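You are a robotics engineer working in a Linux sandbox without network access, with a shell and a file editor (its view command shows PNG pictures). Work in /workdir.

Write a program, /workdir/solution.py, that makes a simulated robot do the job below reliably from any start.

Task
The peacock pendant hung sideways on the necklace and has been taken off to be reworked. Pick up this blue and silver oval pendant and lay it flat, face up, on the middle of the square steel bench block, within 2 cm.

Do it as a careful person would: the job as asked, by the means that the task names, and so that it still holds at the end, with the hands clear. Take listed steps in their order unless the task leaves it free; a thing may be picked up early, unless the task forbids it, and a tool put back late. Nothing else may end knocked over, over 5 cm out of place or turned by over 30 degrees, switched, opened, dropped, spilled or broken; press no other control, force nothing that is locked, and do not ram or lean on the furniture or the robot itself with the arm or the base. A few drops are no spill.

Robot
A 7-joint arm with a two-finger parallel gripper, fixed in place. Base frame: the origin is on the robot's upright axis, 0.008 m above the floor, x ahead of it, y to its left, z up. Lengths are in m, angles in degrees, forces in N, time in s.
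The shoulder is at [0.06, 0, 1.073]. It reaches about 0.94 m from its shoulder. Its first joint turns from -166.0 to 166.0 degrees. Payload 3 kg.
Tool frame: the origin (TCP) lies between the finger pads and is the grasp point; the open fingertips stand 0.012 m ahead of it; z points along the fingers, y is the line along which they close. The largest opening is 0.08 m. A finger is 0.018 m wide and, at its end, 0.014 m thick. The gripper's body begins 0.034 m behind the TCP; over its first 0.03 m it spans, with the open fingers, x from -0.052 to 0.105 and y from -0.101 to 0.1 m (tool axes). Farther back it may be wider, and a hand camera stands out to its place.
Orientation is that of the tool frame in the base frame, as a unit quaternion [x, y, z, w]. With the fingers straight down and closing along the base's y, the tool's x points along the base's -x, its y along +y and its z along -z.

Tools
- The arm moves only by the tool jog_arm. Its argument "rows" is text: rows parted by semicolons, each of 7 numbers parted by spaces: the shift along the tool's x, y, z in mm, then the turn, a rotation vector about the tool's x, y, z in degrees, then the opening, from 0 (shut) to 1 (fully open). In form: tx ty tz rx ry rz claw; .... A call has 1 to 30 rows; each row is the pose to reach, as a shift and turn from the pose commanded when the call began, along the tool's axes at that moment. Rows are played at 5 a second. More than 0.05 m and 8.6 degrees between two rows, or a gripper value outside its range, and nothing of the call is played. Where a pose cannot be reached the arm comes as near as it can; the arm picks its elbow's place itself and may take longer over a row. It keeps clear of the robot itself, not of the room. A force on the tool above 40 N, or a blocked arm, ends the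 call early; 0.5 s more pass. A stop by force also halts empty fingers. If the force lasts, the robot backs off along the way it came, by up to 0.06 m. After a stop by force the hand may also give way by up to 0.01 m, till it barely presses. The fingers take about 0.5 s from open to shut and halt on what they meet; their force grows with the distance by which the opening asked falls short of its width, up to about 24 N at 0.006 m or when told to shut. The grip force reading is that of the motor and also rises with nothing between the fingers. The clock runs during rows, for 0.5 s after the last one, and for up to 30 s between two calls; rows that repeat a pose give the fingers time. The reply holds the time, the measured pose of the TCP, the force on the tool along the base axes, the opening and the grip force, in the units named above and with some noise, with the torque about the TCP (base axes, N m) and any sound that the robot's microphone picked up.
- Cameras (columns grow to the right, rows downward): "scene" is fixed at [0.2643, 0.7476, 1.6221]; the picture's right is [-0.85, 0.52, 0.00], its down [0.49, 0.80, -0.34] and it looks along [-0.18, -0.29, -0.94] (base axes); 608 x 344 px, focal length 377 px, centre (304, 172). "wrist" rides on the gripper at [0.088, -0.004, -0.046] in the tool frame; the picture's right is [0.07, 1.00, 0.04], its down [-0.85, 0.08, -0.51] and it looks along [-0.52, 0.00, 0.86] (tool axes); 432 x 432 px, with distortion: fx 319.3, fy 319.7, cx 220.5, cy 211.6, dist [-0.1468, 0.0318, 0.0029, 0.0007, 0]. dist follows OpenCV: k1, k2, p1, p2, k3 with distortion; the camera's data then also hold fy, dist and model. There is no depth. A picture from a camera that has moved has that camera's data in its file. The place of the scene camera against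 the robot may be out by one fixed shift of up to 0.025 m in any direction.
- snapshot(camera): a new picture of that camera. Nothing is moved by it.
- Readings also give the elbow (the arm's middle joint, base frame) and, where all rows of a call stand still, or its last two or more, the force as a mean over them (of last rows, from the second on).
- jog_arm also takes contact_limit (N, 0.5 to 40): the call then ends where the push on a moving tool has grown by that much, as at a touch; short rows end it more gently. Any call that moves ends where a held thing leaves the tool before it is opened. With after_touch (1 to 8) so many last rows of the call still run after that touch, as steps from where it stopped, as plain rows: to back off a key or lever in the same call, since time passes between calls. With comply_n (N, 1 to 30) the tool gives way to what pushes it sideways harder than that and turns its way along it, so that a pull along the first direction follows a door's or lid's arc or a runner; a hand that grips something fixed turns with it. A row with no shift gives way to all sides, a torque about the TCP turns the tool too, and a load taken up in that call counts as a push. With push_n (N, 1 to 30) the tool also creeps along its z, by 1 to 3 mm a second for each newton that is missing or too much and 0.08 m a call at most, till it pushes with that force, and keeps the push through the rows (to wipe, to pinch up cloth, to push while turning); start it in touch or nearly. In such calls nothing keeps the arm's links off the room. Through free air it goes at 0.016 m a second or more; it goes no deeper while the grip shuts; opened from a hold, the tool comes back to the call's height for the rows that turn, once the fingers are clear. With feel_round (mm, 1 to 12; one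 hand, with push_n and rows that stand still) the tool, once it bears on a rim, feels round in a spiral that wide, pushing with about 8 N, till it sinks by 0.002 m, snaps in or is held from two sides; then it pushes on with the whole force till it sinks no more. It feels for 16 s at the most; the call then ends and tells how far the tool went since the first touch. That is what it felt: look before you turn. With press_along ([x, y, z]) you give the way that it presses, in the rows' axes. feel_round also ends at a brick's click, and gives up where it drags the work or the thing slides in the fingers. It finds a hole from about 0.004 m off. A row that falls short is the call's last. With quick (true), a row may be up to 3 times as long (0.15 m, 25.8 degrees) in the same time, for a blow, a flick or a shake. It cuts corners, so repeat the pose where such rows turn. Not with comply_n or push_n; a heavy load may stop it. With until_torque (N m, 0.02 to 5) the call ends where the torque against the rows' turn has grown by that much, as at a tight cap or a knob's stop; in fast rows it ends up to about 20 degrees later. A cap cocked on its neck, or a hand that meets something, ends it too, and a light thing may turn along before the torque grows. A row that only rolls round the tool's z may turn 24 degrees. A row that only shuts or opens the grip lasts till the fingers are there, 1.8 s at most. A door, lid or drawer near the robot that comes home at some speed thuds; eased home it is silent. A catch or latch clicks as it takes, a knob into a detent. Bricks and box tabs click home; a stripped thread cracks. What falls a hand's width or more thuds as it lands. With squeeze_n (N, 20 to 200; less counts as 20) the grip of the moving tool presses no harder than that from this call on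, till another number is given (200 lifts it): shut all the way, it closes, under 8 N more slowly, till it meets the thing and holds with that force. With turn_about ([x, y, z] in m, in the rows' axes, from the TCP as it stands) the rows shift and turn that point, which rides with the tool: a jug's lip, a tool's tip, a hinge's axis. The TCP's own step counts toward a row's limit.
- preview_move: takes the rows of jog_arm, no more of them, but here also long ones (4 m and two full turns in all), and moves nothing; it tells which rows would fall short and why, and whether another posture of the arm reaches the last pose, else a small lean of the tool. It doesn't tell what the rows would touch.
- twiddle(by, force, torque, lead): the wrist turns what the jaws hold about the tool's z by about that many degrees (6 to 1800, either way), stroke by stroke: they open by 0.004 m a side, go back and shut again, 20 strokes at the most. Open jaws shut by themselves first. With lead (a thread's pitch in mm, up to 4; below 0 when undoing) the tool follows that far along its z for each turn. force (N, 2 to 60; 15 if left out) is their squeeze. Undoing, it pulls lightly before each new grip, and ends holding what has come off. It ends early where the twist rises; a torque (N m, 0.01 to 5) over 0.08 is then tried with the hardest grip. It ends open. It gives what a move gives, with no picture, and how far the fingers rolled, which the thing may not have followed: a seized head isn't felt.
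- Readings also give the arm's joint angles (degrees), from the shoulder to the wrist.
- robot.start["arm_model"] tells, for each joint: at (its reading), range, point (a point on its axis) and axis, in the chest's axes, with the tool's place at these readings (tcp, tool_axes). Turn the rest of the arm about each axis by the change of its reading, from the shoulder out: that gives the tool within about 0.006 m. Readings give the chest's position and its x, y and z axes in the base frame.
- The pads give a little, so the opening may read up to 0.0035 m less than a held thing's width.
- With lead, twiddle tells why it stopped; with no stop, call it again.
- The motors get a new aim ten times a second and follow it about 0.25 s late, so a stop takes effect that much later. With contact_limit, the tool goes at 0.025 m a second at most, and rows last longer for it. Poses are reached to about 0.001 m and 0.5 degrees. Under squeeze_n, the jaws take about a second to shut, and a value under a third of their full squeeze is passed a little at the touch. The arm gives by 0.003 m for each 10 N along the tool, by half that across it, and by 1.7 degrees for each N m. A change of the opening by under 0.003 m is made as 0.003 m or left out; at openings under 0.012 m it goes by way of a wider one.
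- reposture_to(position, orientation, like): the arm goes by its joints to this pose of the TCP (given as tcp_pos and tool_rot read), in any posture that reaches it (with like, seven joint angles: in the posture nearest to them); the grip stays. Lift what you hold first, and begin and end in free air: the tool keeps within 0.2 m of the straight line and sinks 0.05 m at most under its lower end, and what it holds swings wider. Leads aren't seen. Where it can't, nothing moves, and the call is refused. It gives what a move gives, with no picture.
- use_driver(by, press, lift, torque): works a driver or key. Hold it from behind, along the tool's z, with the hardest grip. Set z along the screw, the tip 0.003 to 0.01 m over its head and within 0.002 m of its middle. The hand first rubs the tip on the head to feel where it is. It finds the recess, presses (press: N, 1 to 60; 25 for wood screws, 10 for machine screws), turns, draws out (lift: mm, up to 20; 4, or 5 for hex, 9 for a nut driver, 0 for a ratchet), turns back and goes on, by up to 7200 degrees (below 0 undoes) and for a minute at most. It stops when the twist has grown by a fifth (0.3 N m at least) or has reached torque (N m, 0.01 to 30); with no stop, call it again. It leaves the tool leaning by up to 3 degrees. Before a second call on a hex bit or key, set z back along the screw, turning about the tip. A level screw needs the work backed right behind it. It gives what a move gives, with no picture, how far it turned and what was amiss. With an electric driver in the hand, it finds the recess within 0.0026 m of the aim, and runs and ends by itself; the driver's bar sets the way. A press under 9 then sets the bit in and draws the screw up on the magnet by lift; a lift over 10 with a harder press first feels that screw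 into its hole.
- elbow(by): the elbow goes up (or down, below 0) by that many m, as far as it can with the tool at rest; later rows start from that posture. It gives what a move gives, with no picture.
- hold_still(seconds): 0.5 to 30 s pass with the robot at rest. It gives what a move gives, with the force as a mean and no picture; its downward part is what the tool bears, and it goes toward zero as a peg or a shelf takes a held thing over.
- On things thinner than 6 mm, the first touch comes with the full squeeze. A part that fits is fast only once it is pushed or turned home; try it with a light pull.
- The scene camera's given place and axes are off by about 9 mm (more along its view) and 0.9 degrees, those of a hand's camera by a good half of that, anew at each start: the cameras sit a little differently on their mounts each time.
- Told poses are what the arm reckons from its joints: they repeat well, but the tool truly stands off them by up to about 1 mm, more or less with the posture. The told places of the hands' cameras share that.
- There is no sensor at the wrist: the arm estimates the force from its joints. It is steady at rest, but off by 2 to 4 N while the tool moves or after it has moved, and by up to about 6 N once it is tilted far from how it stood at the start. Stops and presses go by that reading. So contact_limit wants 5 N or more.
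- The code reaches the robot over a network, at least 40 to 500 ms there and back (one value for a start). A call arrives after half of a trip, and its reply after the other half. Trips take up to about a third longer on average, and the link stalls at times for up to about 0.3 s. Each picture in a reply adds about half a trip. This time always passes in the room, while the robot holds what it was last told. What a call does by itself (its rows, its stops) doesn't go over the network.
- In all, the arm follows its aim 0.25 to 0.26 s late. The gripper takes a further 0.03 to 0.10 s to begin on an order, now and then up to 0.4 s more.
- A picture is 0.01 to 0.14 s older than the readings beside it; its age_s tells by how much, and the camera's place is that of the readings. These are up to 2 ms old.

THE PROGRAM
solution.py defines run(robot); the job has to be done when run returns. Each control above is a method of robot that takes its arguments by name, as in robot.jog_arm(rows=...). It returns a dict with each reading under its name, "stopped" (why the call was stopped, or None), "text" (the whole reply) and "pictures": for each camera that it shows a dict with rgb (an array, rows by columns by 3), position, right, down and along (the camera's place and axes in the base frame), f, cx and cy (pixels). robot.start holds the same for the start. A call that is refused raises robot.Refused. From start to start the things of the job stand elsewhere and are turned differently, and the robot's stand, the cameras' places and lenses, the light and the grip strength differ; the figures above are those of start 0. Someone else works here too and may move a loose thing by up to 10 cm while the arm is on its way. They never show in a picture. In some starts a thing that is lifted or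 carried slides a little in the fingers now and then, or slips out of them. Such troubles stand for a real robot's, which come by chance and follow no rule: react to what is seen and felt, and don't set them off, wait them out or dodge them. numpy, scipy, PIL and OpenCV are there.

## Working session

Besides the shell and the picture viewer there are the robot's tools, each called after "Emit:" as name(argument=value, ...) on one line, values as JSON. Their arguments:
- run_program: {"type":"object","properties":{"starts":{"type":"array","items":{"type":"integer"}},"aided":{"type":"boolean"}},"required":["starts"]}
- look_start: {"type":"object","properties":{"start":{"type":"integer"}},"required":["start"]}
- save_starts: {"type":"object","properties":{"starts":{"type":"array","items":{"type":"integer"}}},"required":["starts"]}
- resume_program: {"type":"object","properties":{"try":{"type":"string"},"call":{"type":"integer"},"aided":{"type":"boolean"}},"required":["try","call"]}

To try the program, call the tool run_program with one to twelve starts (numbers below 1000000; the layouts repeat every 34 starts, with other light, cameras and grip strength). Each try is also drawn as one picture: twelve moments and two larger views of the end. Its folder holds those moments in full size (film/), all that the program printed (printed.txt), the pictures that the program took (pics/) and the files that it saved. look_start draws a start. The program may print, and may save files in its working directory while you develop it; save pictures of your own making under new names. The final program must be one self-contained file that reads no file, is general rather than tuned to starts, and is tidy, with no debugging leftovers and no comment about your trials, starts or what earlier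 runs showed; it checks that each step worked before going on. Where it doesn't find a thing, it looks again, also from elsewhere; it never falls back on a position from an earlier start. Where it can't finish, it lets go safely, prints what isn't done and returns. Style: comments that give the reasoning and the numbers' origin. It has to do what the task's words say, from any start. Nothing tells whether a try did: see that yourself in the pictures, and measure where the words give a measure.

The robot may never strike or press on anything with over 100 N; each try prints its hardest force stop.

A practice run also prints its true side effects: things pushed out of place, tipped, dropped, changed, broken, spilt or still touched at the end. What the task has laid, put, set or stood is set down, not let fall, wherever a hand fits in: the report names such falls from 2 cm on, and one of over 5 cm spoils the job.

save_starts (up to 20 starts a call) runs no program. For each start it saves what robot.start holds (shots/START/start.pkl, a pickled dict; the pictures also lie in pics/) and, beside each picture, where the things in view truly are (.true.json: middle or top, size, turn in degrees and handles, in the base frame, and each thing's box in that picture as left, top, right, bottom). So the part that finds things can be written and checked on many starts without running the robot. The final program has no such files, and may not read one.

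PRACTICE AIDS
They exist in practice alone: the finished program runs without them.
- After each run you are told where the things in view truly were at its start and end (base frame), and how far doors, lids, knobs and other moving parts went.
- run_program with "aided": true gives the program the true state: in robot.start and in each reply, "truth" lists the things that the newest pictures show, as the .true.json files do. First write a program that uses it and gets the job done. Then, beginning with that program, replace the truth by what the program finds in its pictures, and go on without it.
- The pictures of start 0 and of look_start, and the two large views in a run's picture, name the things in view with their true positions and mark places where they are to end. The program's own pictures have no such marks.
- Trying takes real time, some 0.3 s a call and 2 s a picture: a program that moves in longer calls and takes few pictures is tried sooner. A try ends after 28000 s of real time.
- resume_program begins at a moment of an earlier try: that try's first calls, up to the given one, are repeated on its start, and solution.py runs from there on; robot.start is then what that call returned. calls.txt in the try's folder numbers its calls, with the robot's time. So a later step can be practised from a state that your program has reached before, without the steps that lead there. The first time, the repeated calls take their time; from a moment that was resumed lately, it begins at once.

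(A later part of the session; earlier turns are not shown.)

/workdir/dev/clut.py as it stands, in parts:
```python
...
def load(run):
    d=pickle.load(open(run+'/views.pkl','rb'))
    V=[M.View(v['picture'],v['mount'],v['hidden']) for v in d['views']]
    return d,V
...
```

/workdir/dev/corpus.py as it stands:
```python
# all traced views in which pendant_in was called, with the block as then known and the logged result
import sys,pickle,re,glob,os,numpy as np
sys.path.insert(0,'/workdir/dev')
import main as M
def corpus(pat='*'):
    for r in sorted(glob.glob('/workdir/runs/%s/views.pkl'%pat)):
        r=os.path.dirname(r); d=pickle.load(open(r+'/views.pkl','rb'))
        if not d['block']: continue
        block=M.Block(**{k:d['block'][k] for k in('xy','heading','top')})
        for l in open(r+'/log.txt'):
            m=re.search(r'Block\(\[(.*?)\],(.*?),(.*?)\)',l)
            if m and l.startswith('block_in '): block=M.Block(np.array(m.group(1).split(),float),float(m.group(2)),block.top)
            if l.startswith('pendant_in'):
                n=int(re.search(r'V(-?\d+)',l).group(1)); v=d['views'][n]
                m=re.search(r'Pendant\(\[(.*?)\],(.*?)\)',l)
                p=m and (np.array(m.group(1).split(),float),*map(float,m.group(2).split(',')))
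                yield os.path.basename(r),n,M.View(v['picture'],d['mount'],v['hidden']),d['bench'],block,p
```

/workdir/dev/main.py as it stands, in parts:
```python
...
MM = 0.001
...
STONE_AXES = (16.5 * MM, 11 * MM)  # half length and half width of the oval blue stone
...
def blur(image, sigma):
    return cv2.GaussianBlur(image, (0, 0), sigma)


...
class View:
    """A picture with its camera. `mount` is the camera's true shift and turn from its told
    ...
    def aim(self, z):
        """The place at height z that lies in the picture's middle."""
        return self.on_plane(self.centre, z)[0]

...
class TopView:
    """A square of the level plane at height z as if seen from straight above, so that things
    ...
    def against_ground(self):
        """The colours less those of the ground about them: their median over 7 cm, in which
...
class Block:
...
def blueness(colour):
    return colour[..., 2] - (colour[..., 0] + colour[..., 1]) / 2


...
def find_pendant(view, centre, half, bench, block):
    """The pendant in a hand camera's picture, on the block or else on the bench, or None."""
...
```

```bash
cd /workdir && python dev/summ.py 047; cat runs/045_start424/pics/051_wrist.json; echo; sed -n 20,36p runs/045_start424/calls.txt; cat > dev/strip.py <<'E'
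import sys,json,glob,pickle,cv2,numpy as np
sys.path.insert(0,'/workdir/dev')
from main import *
from corpus import corpus
def views424():
    d=pickle.load(open('/workdir/runs/047_start424/views.pkl','rb'))
    for f in sorted(glob.glob('/workdir/runs/045_start424/pics/*_wrist.png'))[10:]:
        j=json.load(open(f[:-3]+'json')); j['rgb']=cv2.imread(f)[:,:,::-1]
        yield f[-13:-10],View(j,d['mount']),d['bench'],Block(**d['block'])
def blobs(view,centre,half,bench):
    top=TopView(view,centre,half,MM,bench+STONE_AXES[1])
    colour=blur(top.against_ground(),0.8)
    deep=(blueness(colour)>0.25)&(colour[...,0]<-0.5)&top.seen
    n,labels=cv2.connectedComponents(cv2.dilate(np.uint8(deep),np.ones((5,5))))
    for k in range(1,n):
        m=(labels==k)&deep; cells=top.xy[m]
        if len(cells)<40: continue
        var,ax=np.linalg.eigh(np.cov(cells.T))
        w,l=np.ptp(cells@ax,axis=0)/MM
        yield cells.mean(0),len(cells),l,w,np.degrees(np.arctan2(ax[1,1],ax[0,1]))%180,np.median(colour[m],0)
if __name__=='__main__':
    np.set_printoptions(precision=3,suppress=True)
    for n,V,bench,block in views424():
        p=find_pendant(V,V.aim(bench),0.12,bench,block)
        print(n,p and '%s h%.0f o%.2f b%.2f bare%.2f'%(p.xy,p.heading%180,p.outline,p.blue,p.bare),'|',['%s a%d l%.0f w%.0f h%.0f %s'%b for b in blobs(V,V.aim(bench),0.12,bench)])
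E
python dev/strip.py
```

```text
424 V6:0.393,0.417,h90,o0.65,b0.38 V7:0.394,0.418,h91,o0.68,b0.27 G(0,0,0.007) pick:True w0.0202 SLIP carry:F w0.0000 V9:0.282,0.660,h94,o0.92,b0.99 V10:0.282,0.661,h98,o0.91,b0.99 G(10,-0.004,0.007) pick:True w0.0209 carry:T w0.0209 set V13:0.267,0.715,h69,o0.83,b0.97 V14:0.267,0.715,h67,o0.84,b0.97 G(0,0,0.007) EDGE:-1 carry:T w0.0065 LAY set V17:0.257,0.705,h-16,o0.66,b0.22 V18:0.257,0.705,h-13,o0.61,b0.18 G(0,0,0.007) pick:True w0.0198 carry:T w0.0198 set V21:0.266,0.713,h74,o0.67,b0.21
{"position": [0.2738, 0.6285, 0.8978], "right": [0.3538, 0.9354, -0.0046], "down": [0.7431, -0.2781, 0.6085], "along": [0.5679, -0.2187, -0.7935], "f": 359.2, "cx": 212.1, "cy": 206.7, "fy": 358.8, "dist": [-0.2, 0.0545, -0.0004, 0.0006, 0], "model": "radial", "age_s": 0.106}
20 32.1 s snapshot
21 36.1 s jog_arm
22 37.0 s jog_arm
23 39.3 s jog_arm
24 41.1 s jog_arm
25 43.4 s jog_arm
26 44.7 s jog_arm
27 46.0 s jog_arm
28 46.2 s snapshot
29 50.3 s jog_arm
30 50.5 s snapshot
31 52.8 s jog_arm
32 54.6 s jog_arm
33 54.8 s snapshot
34 56.5 s jog_arm
35 58.4 s jog_arm
36 58.6 s snapshot
034 [0.309 0.617] h157 o0.84 b0.95 bare0.94 | ['[0.308 0.614] a471 l28 w21 h157 [-1.342 -1.143 -0.63 ]']
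037 [0.308 0.618] h161 o0.44 b0.58 bare0.56 | ['[0.308 0.614] a268 l30 w12 h154 [-1.141 -0.974 -0.445]']
040 None | ['[0.307 0.613] a172 l30 w8 h164 [-1.177 -1.061 -0.626]']
044 None | ['[0.309 0.615] a185 l29 w8 h152 [-1.129 -1.017 -0.619]']
046 None | ['[0.309 0.614] a213 l28 w9 h151 [-1.131 -1.021 -0.638]', '[0.153 0.752] a153 l19 w12 h157 [-0.532 -0.341 -0.135]']
049 [0.31  0.617] h160 o0.86 b0.95 bare0.94 | ['[0.308 0.614] a441 l28 w19 h161 [-1.395 -1.23  -0.651]']
051 None | ['[0.31  0.614] a217 l27 w10 h159 [-0.891 -0.741 -0.296]']
054 [0.312 0.617] h172 o0.34 b0.52 bare0.52 | ['[0.513 0.535] a160 l40 w11 h103 [-0.758 -0.869 -0.52 ]', '[0.31  0.614] a242 l28 w11 h159 [-1.062 -0.913 -0.465]']
056 [0.313 0.609] h165 o0.34 b0.28 bare0.40 | ['[0.313 0.615] a146 l26 w9 h155 [-1.132 -0.978 -0.612]']
058 None | ['[0.31  0.614] a346 l34 w17 h9 [-0.988 -0.907 -0.604]', '[0.388 0.621] a57 l13 w7 h58 [-1.158 -0.66  -0.64 ]']
062 None | ['[0.312 0.615] a155 l26 w11 h159 [-1.054 -0.905 -0.554]']
064 None | ['[0.311 0.614] a196 l26 w11 h155 [-1.269 -1.072 -0.78 ]']
067 [0.31  0.617] h160 o0.85 b0.96 bare0.95 | ['[0.308 0.614] a453 l28 w20 h160 [-1.407 -1.225 -0.646]']
069 None | ['[0.309 0.614] a222 l27 w11 h160 [-0.892 -0.774 -0.304]']
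072 [0.31  0.618] h155 o0.36 b0.51 bare0.50 | ['[0.511 0.538] a130 l27 w11 h97 [-0.789 -0.907 -0.552]', '[0.31  0.614] a242 l28 w11 h160 [-1.083 -0.926 -0.47 ]']
074 None | ['[0.312 0.614] a176 l28 w8 h157 [-1.285 -0.972 -0.551]']
076 None | ['[0.31  0.614] a220 l28 w10 h160 [-1.283 -1.094 -0.594]']
079 [0.31  0.617] h160 o0.86 b0.95 bare0.94 | ['[0.308 0.614] a442 l28 w19 h160 [-1.412 -1.247 -0.667]']
081 None | ['[0.309 0.614] a223 l27 w10 h160 [-0.894 -0.755 -0.287]']
084 [0.31  0.617] h157 o0.36 b0.51 bare0.51 | ['[0.511 0.539] a128 l26 w10 h97 [-0.806 -0.917 -0.565]', '[0.31  0.614] a240 l28 w11 h159 [-1.056 -0.914 -0.468]']
086 None | ['[0.312 0.614] a179 l27 w8 h157 [-1.309 -0.997 -0.575]']
088 None | ['[0.31  0.614] a219 l29 w10 h160 [-1.291 -1.112 -0.607]']
091 [0.309 0.617] h161 o0.87 b0.95 bare0.94 | ['[0.308 0.614] a442 l28 w19 h161 [-1.423 -1.245 -0.662]']
093 None | ['[0.31  0.614] a236 l28 w11 h161 [-0.905 -0.76  -0.28 ]']
095 [0.31  0.618] h155 o0.38 b0.51 bare0.50 | ['[0.511 0.539] a126 l25 w10 h97 [-0.793 -0.902 -0.547]', '[0.309 0.614] a239 l27 w11 h160 [-1.097 -0.943 -0.489]']
098 None | ['[0.311 0.614] a175 l28 w8 h157 [-1.313 -1.022 -0.609]']
100 None | ['[0.31  0.614] a223 l29 w10 h160 [-1.305 -1.106 -0.609]']
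103 [0.309 0.617] h160 o0.86 b0.95 bare0.94 | ['[0.308 0.614] a446 l28 w19 h160 [-1.405 -1.237 -0.656]']
105 None | ['[0.309 0.614] a224 l28 w11 h160 [-0.897 -0.761 -0.27 ]']
107 [0.31  0.618] h154 o0.37 b0.52 bare0.50 | ['[0.511 0.538] a128 l28 w10 h98 [-0.776 -0.878 -0.532]', '[0.309 0.614] a248 l28 w11 h159 [-1.147 -0.996 -0.515]']
110 None | ['[0.312 0.614] a171 l28 w8 h157 [-1.312 -1.02  -0.6  ]']
112 None | ['[0.31  0.613] a212 l28 w9 h160 [-1.296 -1.109 -0.589]']
114 [0.309 0.617] h160 o0.87 b0.96 bare0.95 | ['[0.308 0.614] a446 l28 w19 h159 [-1.439 -1.266 -0.672]']
117 None | ['[0.309 0.614] a234 l29 w11 h161 [-0.912 -0.764 -0.27 ]']
119 [0.31  0.618] h154 o0.38 b0.52 bare0.51 | ['[0.511 0.539] a126 l25 w11 h96 [-0.815 -0.92  -0.561]', '[0.309 0.614] a248 l28 w11 h160 [-1.15  -1.003 -0.53 ]']
121 None | ['[0.312 0.613] a176 l28 w8 h157 [-1.347 -1.068 -0.599]']
123 None | ['[0.31  0.614] a213 l29 w9 h160 [-1.305 -1.119 -0.611]']
126 [0.309 0.617] h160 o0.87 b0.96 bare0.94 | ['[0.308 0.614] a443 l28 w19 h160 [-1.431 -1.262 -0.665]']
```

```bash
cd /workdir && cat > dev/strip2.py <<'E'
import sys,pickle,numpy as np
sys.path.insert(0,'/workdir/dev')
from strip import *
np.set_printoptions(precision=3,suppress=True)
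R=[]
for run,n,V,bench,block,p in corpus():
    for b in blobs(V,V.aim(bench),0.15,bench):
        R.append((run,n,p,b))
pickle.dump(R,open('/tmp/blobs.pkl','wb'))
print(len(R))
E
time python dev/strip2.py; python - <<'E'
import pickle,numpy as np
np.set_printoptions(precision=3,suppress=True)
R=pickle.load(open('/tmp/blobs.pkl','rb'))
isp=lambda p,b: p is not None and np.linalg.norm(p[0]-b[0])<0.03
P=np.array([[b[1],b[2],b[3],b[5][1]-b[5][0],b[5][2]-b[5][1],b[5][0]] for r,n,p,b in R if isp(p,b) and b[1]>80])
print(len(P)); print(np.percentile(P,[0,1,5,50,95,99,100],axis=0))
N=[(r,n,p,b) for r,n,p,b in R if not isp(p,b) and b[1]>80 and 20<b[2]<40]
print(len(N))
for r,n,p,b in N:
    if b[5][1]-b[5][0]>-0.02: print(r,n,p is not None,'%s a%d l%.0f w%.0f h%.0f'%b[:5],np.diff(b[5]),'%.2f'%b[5][0])
E
```

```text
2265
1327
[[ 81.     14.015   6.412  -0.023   0.24   -1.972]
 [ 93.     17.468   7.139   0.015   0.311  -1.645]
 [114.     20.413   9.205   0.034   0.356  -1.466]
 [237.     25.287  20.638   0.113   0.491  -1.119]
 [659.7    36.078  25.957   0.207   0.672  -0.925]
 [774.74   41.114  27.01    0.26    0.796  -0.818]
 [793.     42.412  30.162   0.369   0.883  -0.578]]
112
006_start0 12 True [0.463 0.826] a144 l22 w9 h177 [0.054 0.326] -0.86
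007_start116 6 True [0.621 0.432] a339 l25 w23 h44 [0.221 0.182] -0.75
007_start116 13 True [0.506 0.713] a263 l39 w8 h84 [0.052 0.253] -0.74
011_start109 14 True [0.503 0.728] a100 l24 w7 h160 [0.008 0.294] -0.67
011_start117 15 True [0.439 0.733] a276 l21 w17 h92 [0.16  0.232] -0.71
016_start109 1 True [0.502 0.728] a106 l21 w7 h153 [0.011 0.285] -0.74
016_start109 18 False [0.505 0.624] a167 l26 w21 h127 [0.135 0.483] -0.87
016_start109 18 False [0.581 0.713] a119 l25 w9 h158 [0.02 0.26] -0.79
018_start118 8 False [0.284 0.746] a131 l24 w7 h137 [0.115 0.466] -1.15
028_start26 16 True [0.323 0.828] a90 l26 w14 h97 [0.043 0.265] -0.56
028_start26 25 True [0.446 0.791] a140 l22 w7 h73 [0.072 0.236] -0.67
028_start26 28 False [0.378 0.793] a160 l22 w25 h68 [0.075 0.411] -0.93
028_start26 29 True [0.446 0.792] a130 l22 w8 h76 [0.065 0.239] -0.69
028_start26 45 False [0.379 0.792] a159 l24 w25 h73 [0.052 0.438] -0.98
028_start26 46 True [0.447 0.793] a143 l20 w8 h76 [0.066 0.246] -0.71
028_start26 59 False [0.379 0.794] a169 l27 w25 h81 [0.052 0.448] -1.02
028_start26 59 False [0.331 0.826] a103 l32 w28 h121 [0.028 0.25 ] -0.56
028_start26 63 False [0.378 0.794] a175 l25 w25 h78 [0.067 0.416] -0.94
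028_start26 70 False [0.378 0.794] a180 l25 w25 h75 [0.07  0.449] -0.98
028_start26 71 True [0.447 0.793] a135 l23 w8 h76 [0.07  0.241] -0.68
028_start26 74 False [0.379 0.794] a179 l27 w24 h83 [0.063 0.457] -1.02
028_start26 79 False [0.378 0.794] a172 l24 w24 h74 [0.074 0.436] -0.93
028_start26 80 True [0.447 0.793] a131 l22 w8 h77 [0.071 0.243] -0.69
028_start26 83 False [0.378 0.794] a159 l24 w25 h75 [0.067 0.427] -0.91
028_start26 88 True [0.446 0.793] a142 l20 w9 h74 [0.073 0.238] -0.74
028_start26 92 False [0.378 0.794] a169 l25 w25 h78 [0.063 0.445] -0.93
028_start26 96 False [0.378 0.794] a167 l25 w25 h76 [0.082 0.412] -0.93
028_start26 103 False [0.378 0.794] a170 l24 w26 h73 [0.069 0.424] -0.91
028_start26 104 True [0.446 0.792] a137 l22 w8 h74 [0.068 0.237] -0.68
028_start26 118 False [0.378 0.793] a162 l23 w24 h70 [0.073 0.426] -0.92
028_start26 119 True [0.446 0.792] a130 l21 w8 h77 [0.072 0.234] -0.67
028_start26 121 True [0.325 0.82 ] a135 l27 w14 h114 [0.058 0.254] -0.56
028_start26 123 True [0.443 0.794] a118 l21 w16 h76 [0.039 0.259] -0.61
028_start26 125 False [0.373 0.782] a170 l23 w11 h109 [0.093 0.54 ] -1.03
028_start27 24 True [0.293 0.759] a91 l35 w4 h79 [0.099 0.262] -0.71
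030_start26 13 True [0.36  0.814] a91 l27 w15 h56 [0.035 0.249] -0.53
030_start26 13 True [0.324 0.822] a98 l25 w10 h103 [0.04  0.249] -0.59
030_start26 28 True [0.443 0.791] a100 l21 w7 h73 [0.059 0.235] -0.73
030_start26 32 True [0.361 0.817] a148 l29 w12 h69 [0.065 0.253] -0.58
030_start26 33 True [0.361 0.817] a137 l28 w14 h67 [0.056 0.258] -0.55
030_start26 45 True [0.36  0.814] a140 l28 w14 h52 [0.042 0.254] -0.55
030_start26 45 True [0.324 0.823] a97 l24 w11 h95 [0.03  0.259] -0.60
030_start26 49 True [0.36  0.816] a131 l28 w15 h56 [0.039 0.249] -0.54
030_start26 77 True [0.359 0.815] a116 l27 w17 h57 [0.027 0.262] -0.54
030_start27 40 True [0.293 0.762] a87 l40 w4 h79 [0.096 0.242] -0.66
030_start27 78 False [0.351 0.74 ] a87 l21 w8 h61 [0.08  0.473] -1.10
031_start107 20 True [0.336 0.776] a289 l27 w22 h137 [0.106 0.269] -0.74
031_start107 20 True [0.302 0.797] a132 l32 w7 h147 [0.048 0.234] -0.93
031_start107 20 True [0.259 0.815] a145 l31 w12 h56 [0.018 0.264] -0.70
031_start23 10 True [0.542 0.798] a104 l21 w6 h64 [0.077 0.228] -0.73
031_start29 6 True [0.782 0.29 ] a232 l22 w12 h96 [0.01  0.443] -2.15
036_start12 15 True [0.367 0.786] a117 l26 w13 h180 [0.037 0.255] -0.58
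036_start12 22 True [0.475 0.618] a167 l23 w15 h65 [0.393 0.107] -0.63
036_start12 23 True [0.475 0.618] a162 l26 w15 h65 [0.415 0.094] -0.62
036_start12 63 True [0.474 0.619] a177 l25 w15 h69 [0.459 0.088] -0.64
036_start12 64 True [0.473 0.617] a178 l38 w15 h70 [0.45  0.095] -0.63
036_start12 76 True [0.474 0.619] a161 l24 w15 h69 [0.449 0.084] -0.63
036_start27 35 False [0.385 0.654] a170 l24 w25 h173 [0.107 0.454] -1.25
036_start27 37 False [0.386 0.655] a221 l25 w30 h174 [0.128 0.52 ] -1.29
036_start27 38 False [0.385 0.654] a168 l23 w25 h171 [0.105 0.455] -1.26
036_start27 39 False [0.386 0.653] a160 l23 w18 h3 [0.082 0.486] -1.26
036_start27 42 False [0.385 0.654] a254 l28 w30 h9 [0.114 0.477] -1.08
036_start27 44 False [0.385 0.655] a252 l28 w29 h8 [0.126 0.492] -1.10
036_start27 47 False [0.386 0.655] a315 l32 w16 h71 [0.147 0.525] -1.02
036_start27 71 True [0.298 0.771] a99 l39 w4 h82 [0.096 0.25 ] -0.74
036_start33 15 False [0.381 0.661] a105 l23 w6 h72 [0.082 0.401] -1.34
036_start33 16 False [0.383 0.662] a167 l28 w8 h74 [0.106 0.432] -1.37
036_start33 18 False [0.382 0.661] a118 l22 w7 h77 [0.031 0.383] -1.44
036_start33 19 False [0.735 0.381] a147 l21 w9 h103 [0.029 0.391] -2.02
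036_start33 21 False [0.735 0.381] a137 l21 w8 h102 [-0.004  0.394] -1.99
036_start33 28 False [0.381 0.661] a106 l24 w6 h78 [0.1  0.36] -1.62
037_start12 1 True [0.467 0.618] a207 l27 w17 h168 [0.676 0.242] -1.26
037_start12 9 True [0.367 0.783] a144 l25 w12 h7 [0.044 0.265] -0.83
039_start13 45 True [0.452 0.562] a91 l30 w8 h105 [0.426 0.06 ] -1.01
039_start13 109 False [0.347 0.679] a122 l34 w11 h80 [0.061 0.418] -1.27
039_start13 109 False [0.33  0.673] a104 l25 w9 h50 [0.083 0.392] -1.33
039_start13 113 False [0.338 0.676] a271 l38 w26 h35 [0.037 0.348] -1.22
039_start15 23 True [0.268 0.75 ] a139 l31 w7 h68 [0.049 0.27 ] -0.88
039_start15 64 True [0.435 0.732] a211 l23 w13 h20 [0.202 0.213] -0.74
039_start15 65 True [0.435 0.732] a215 l22 w13 h17 [0.192 0.214] -0.71
039_start15 70 True [0.436 0.732] a201 l20 w14 h11 [0.212 0.228] -0.68
039_start15 73 True [0.435 0.732] a192 l20 w13 h12 [0.185 0.202] -0.75
039_start15 74 True [0.435 0.732] a203 l21 w13 h11 [0.203 0.214] -0.76
039_start15 79 True [0.434 0.732] a184 l20 w13 h14 [0.191 0.209] -0.73
039_start15 80 True [0.434 0.733] a206 l22 w12 h13 [0.197 0.205] -0.74
039_start16 30 True [0.401 0.631] a227 l23 w15 h76 [0.461 0.116] -0.74
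039_start17 47 True [0.414 0.527] a118 l21 w10 h130 [0.569 0.046] -1.10
041_start19 30 True [0.411 0.762] a221 l28 w20 h125 [0.076 0.242] -0.89
041_start19 31 True [0.41  0.762] a241 l28 w20 h125 [0.073 0.255] -0.95
041_start19 47 True [0.413 0.757] a189 l22 w18 h42 [0.111 0.253] -0.80
041_start19 48 True [0.413 0.757] a199 l26 w19 h98 [0.1  0.25] -0.79
041_start19 49 True [0.413 0.755] a169 l22 w10 h34 [0.117 0.251] -0.80
041_start19 65 True [0.414 0.757] a195 l22 w17 h35 [0.11  0.252] -0.80
041_start19 66 True [0.413 0.756] a191 l22 w16 h35 [0.096 0.257] -0.79
042_start19 12 True [0.413 0.757] a190 l22 w16 h37 [0.098 0.255] -0.80
042_start19 13 True [0.412 0.755] a170 l23 w10 h34 [0.114 0.254] -0.79
042_start19 18 True [0.412 0.757] a210 l23 w18 h44 [0.104 0.252] -0.80
042_start19 19 True [0.413 0.755] a163 l22 w10 h35 [0.11  0.248] -0.79
042_start19 24 True [0.412 0.757] a216 l22 w20 h45 [0.11  0.245] -0.82
043_start308 10 True [0.172 0.351] a187 l24 w10 h13 [0.166 0.246] -0.95
043_start320 6 True [0.614 0.43 ] a164 l20 w16 h53 [0.599 0.053] -0.72
real	0m13.743s
user	0m11.992s
sys	0m2.437s
```

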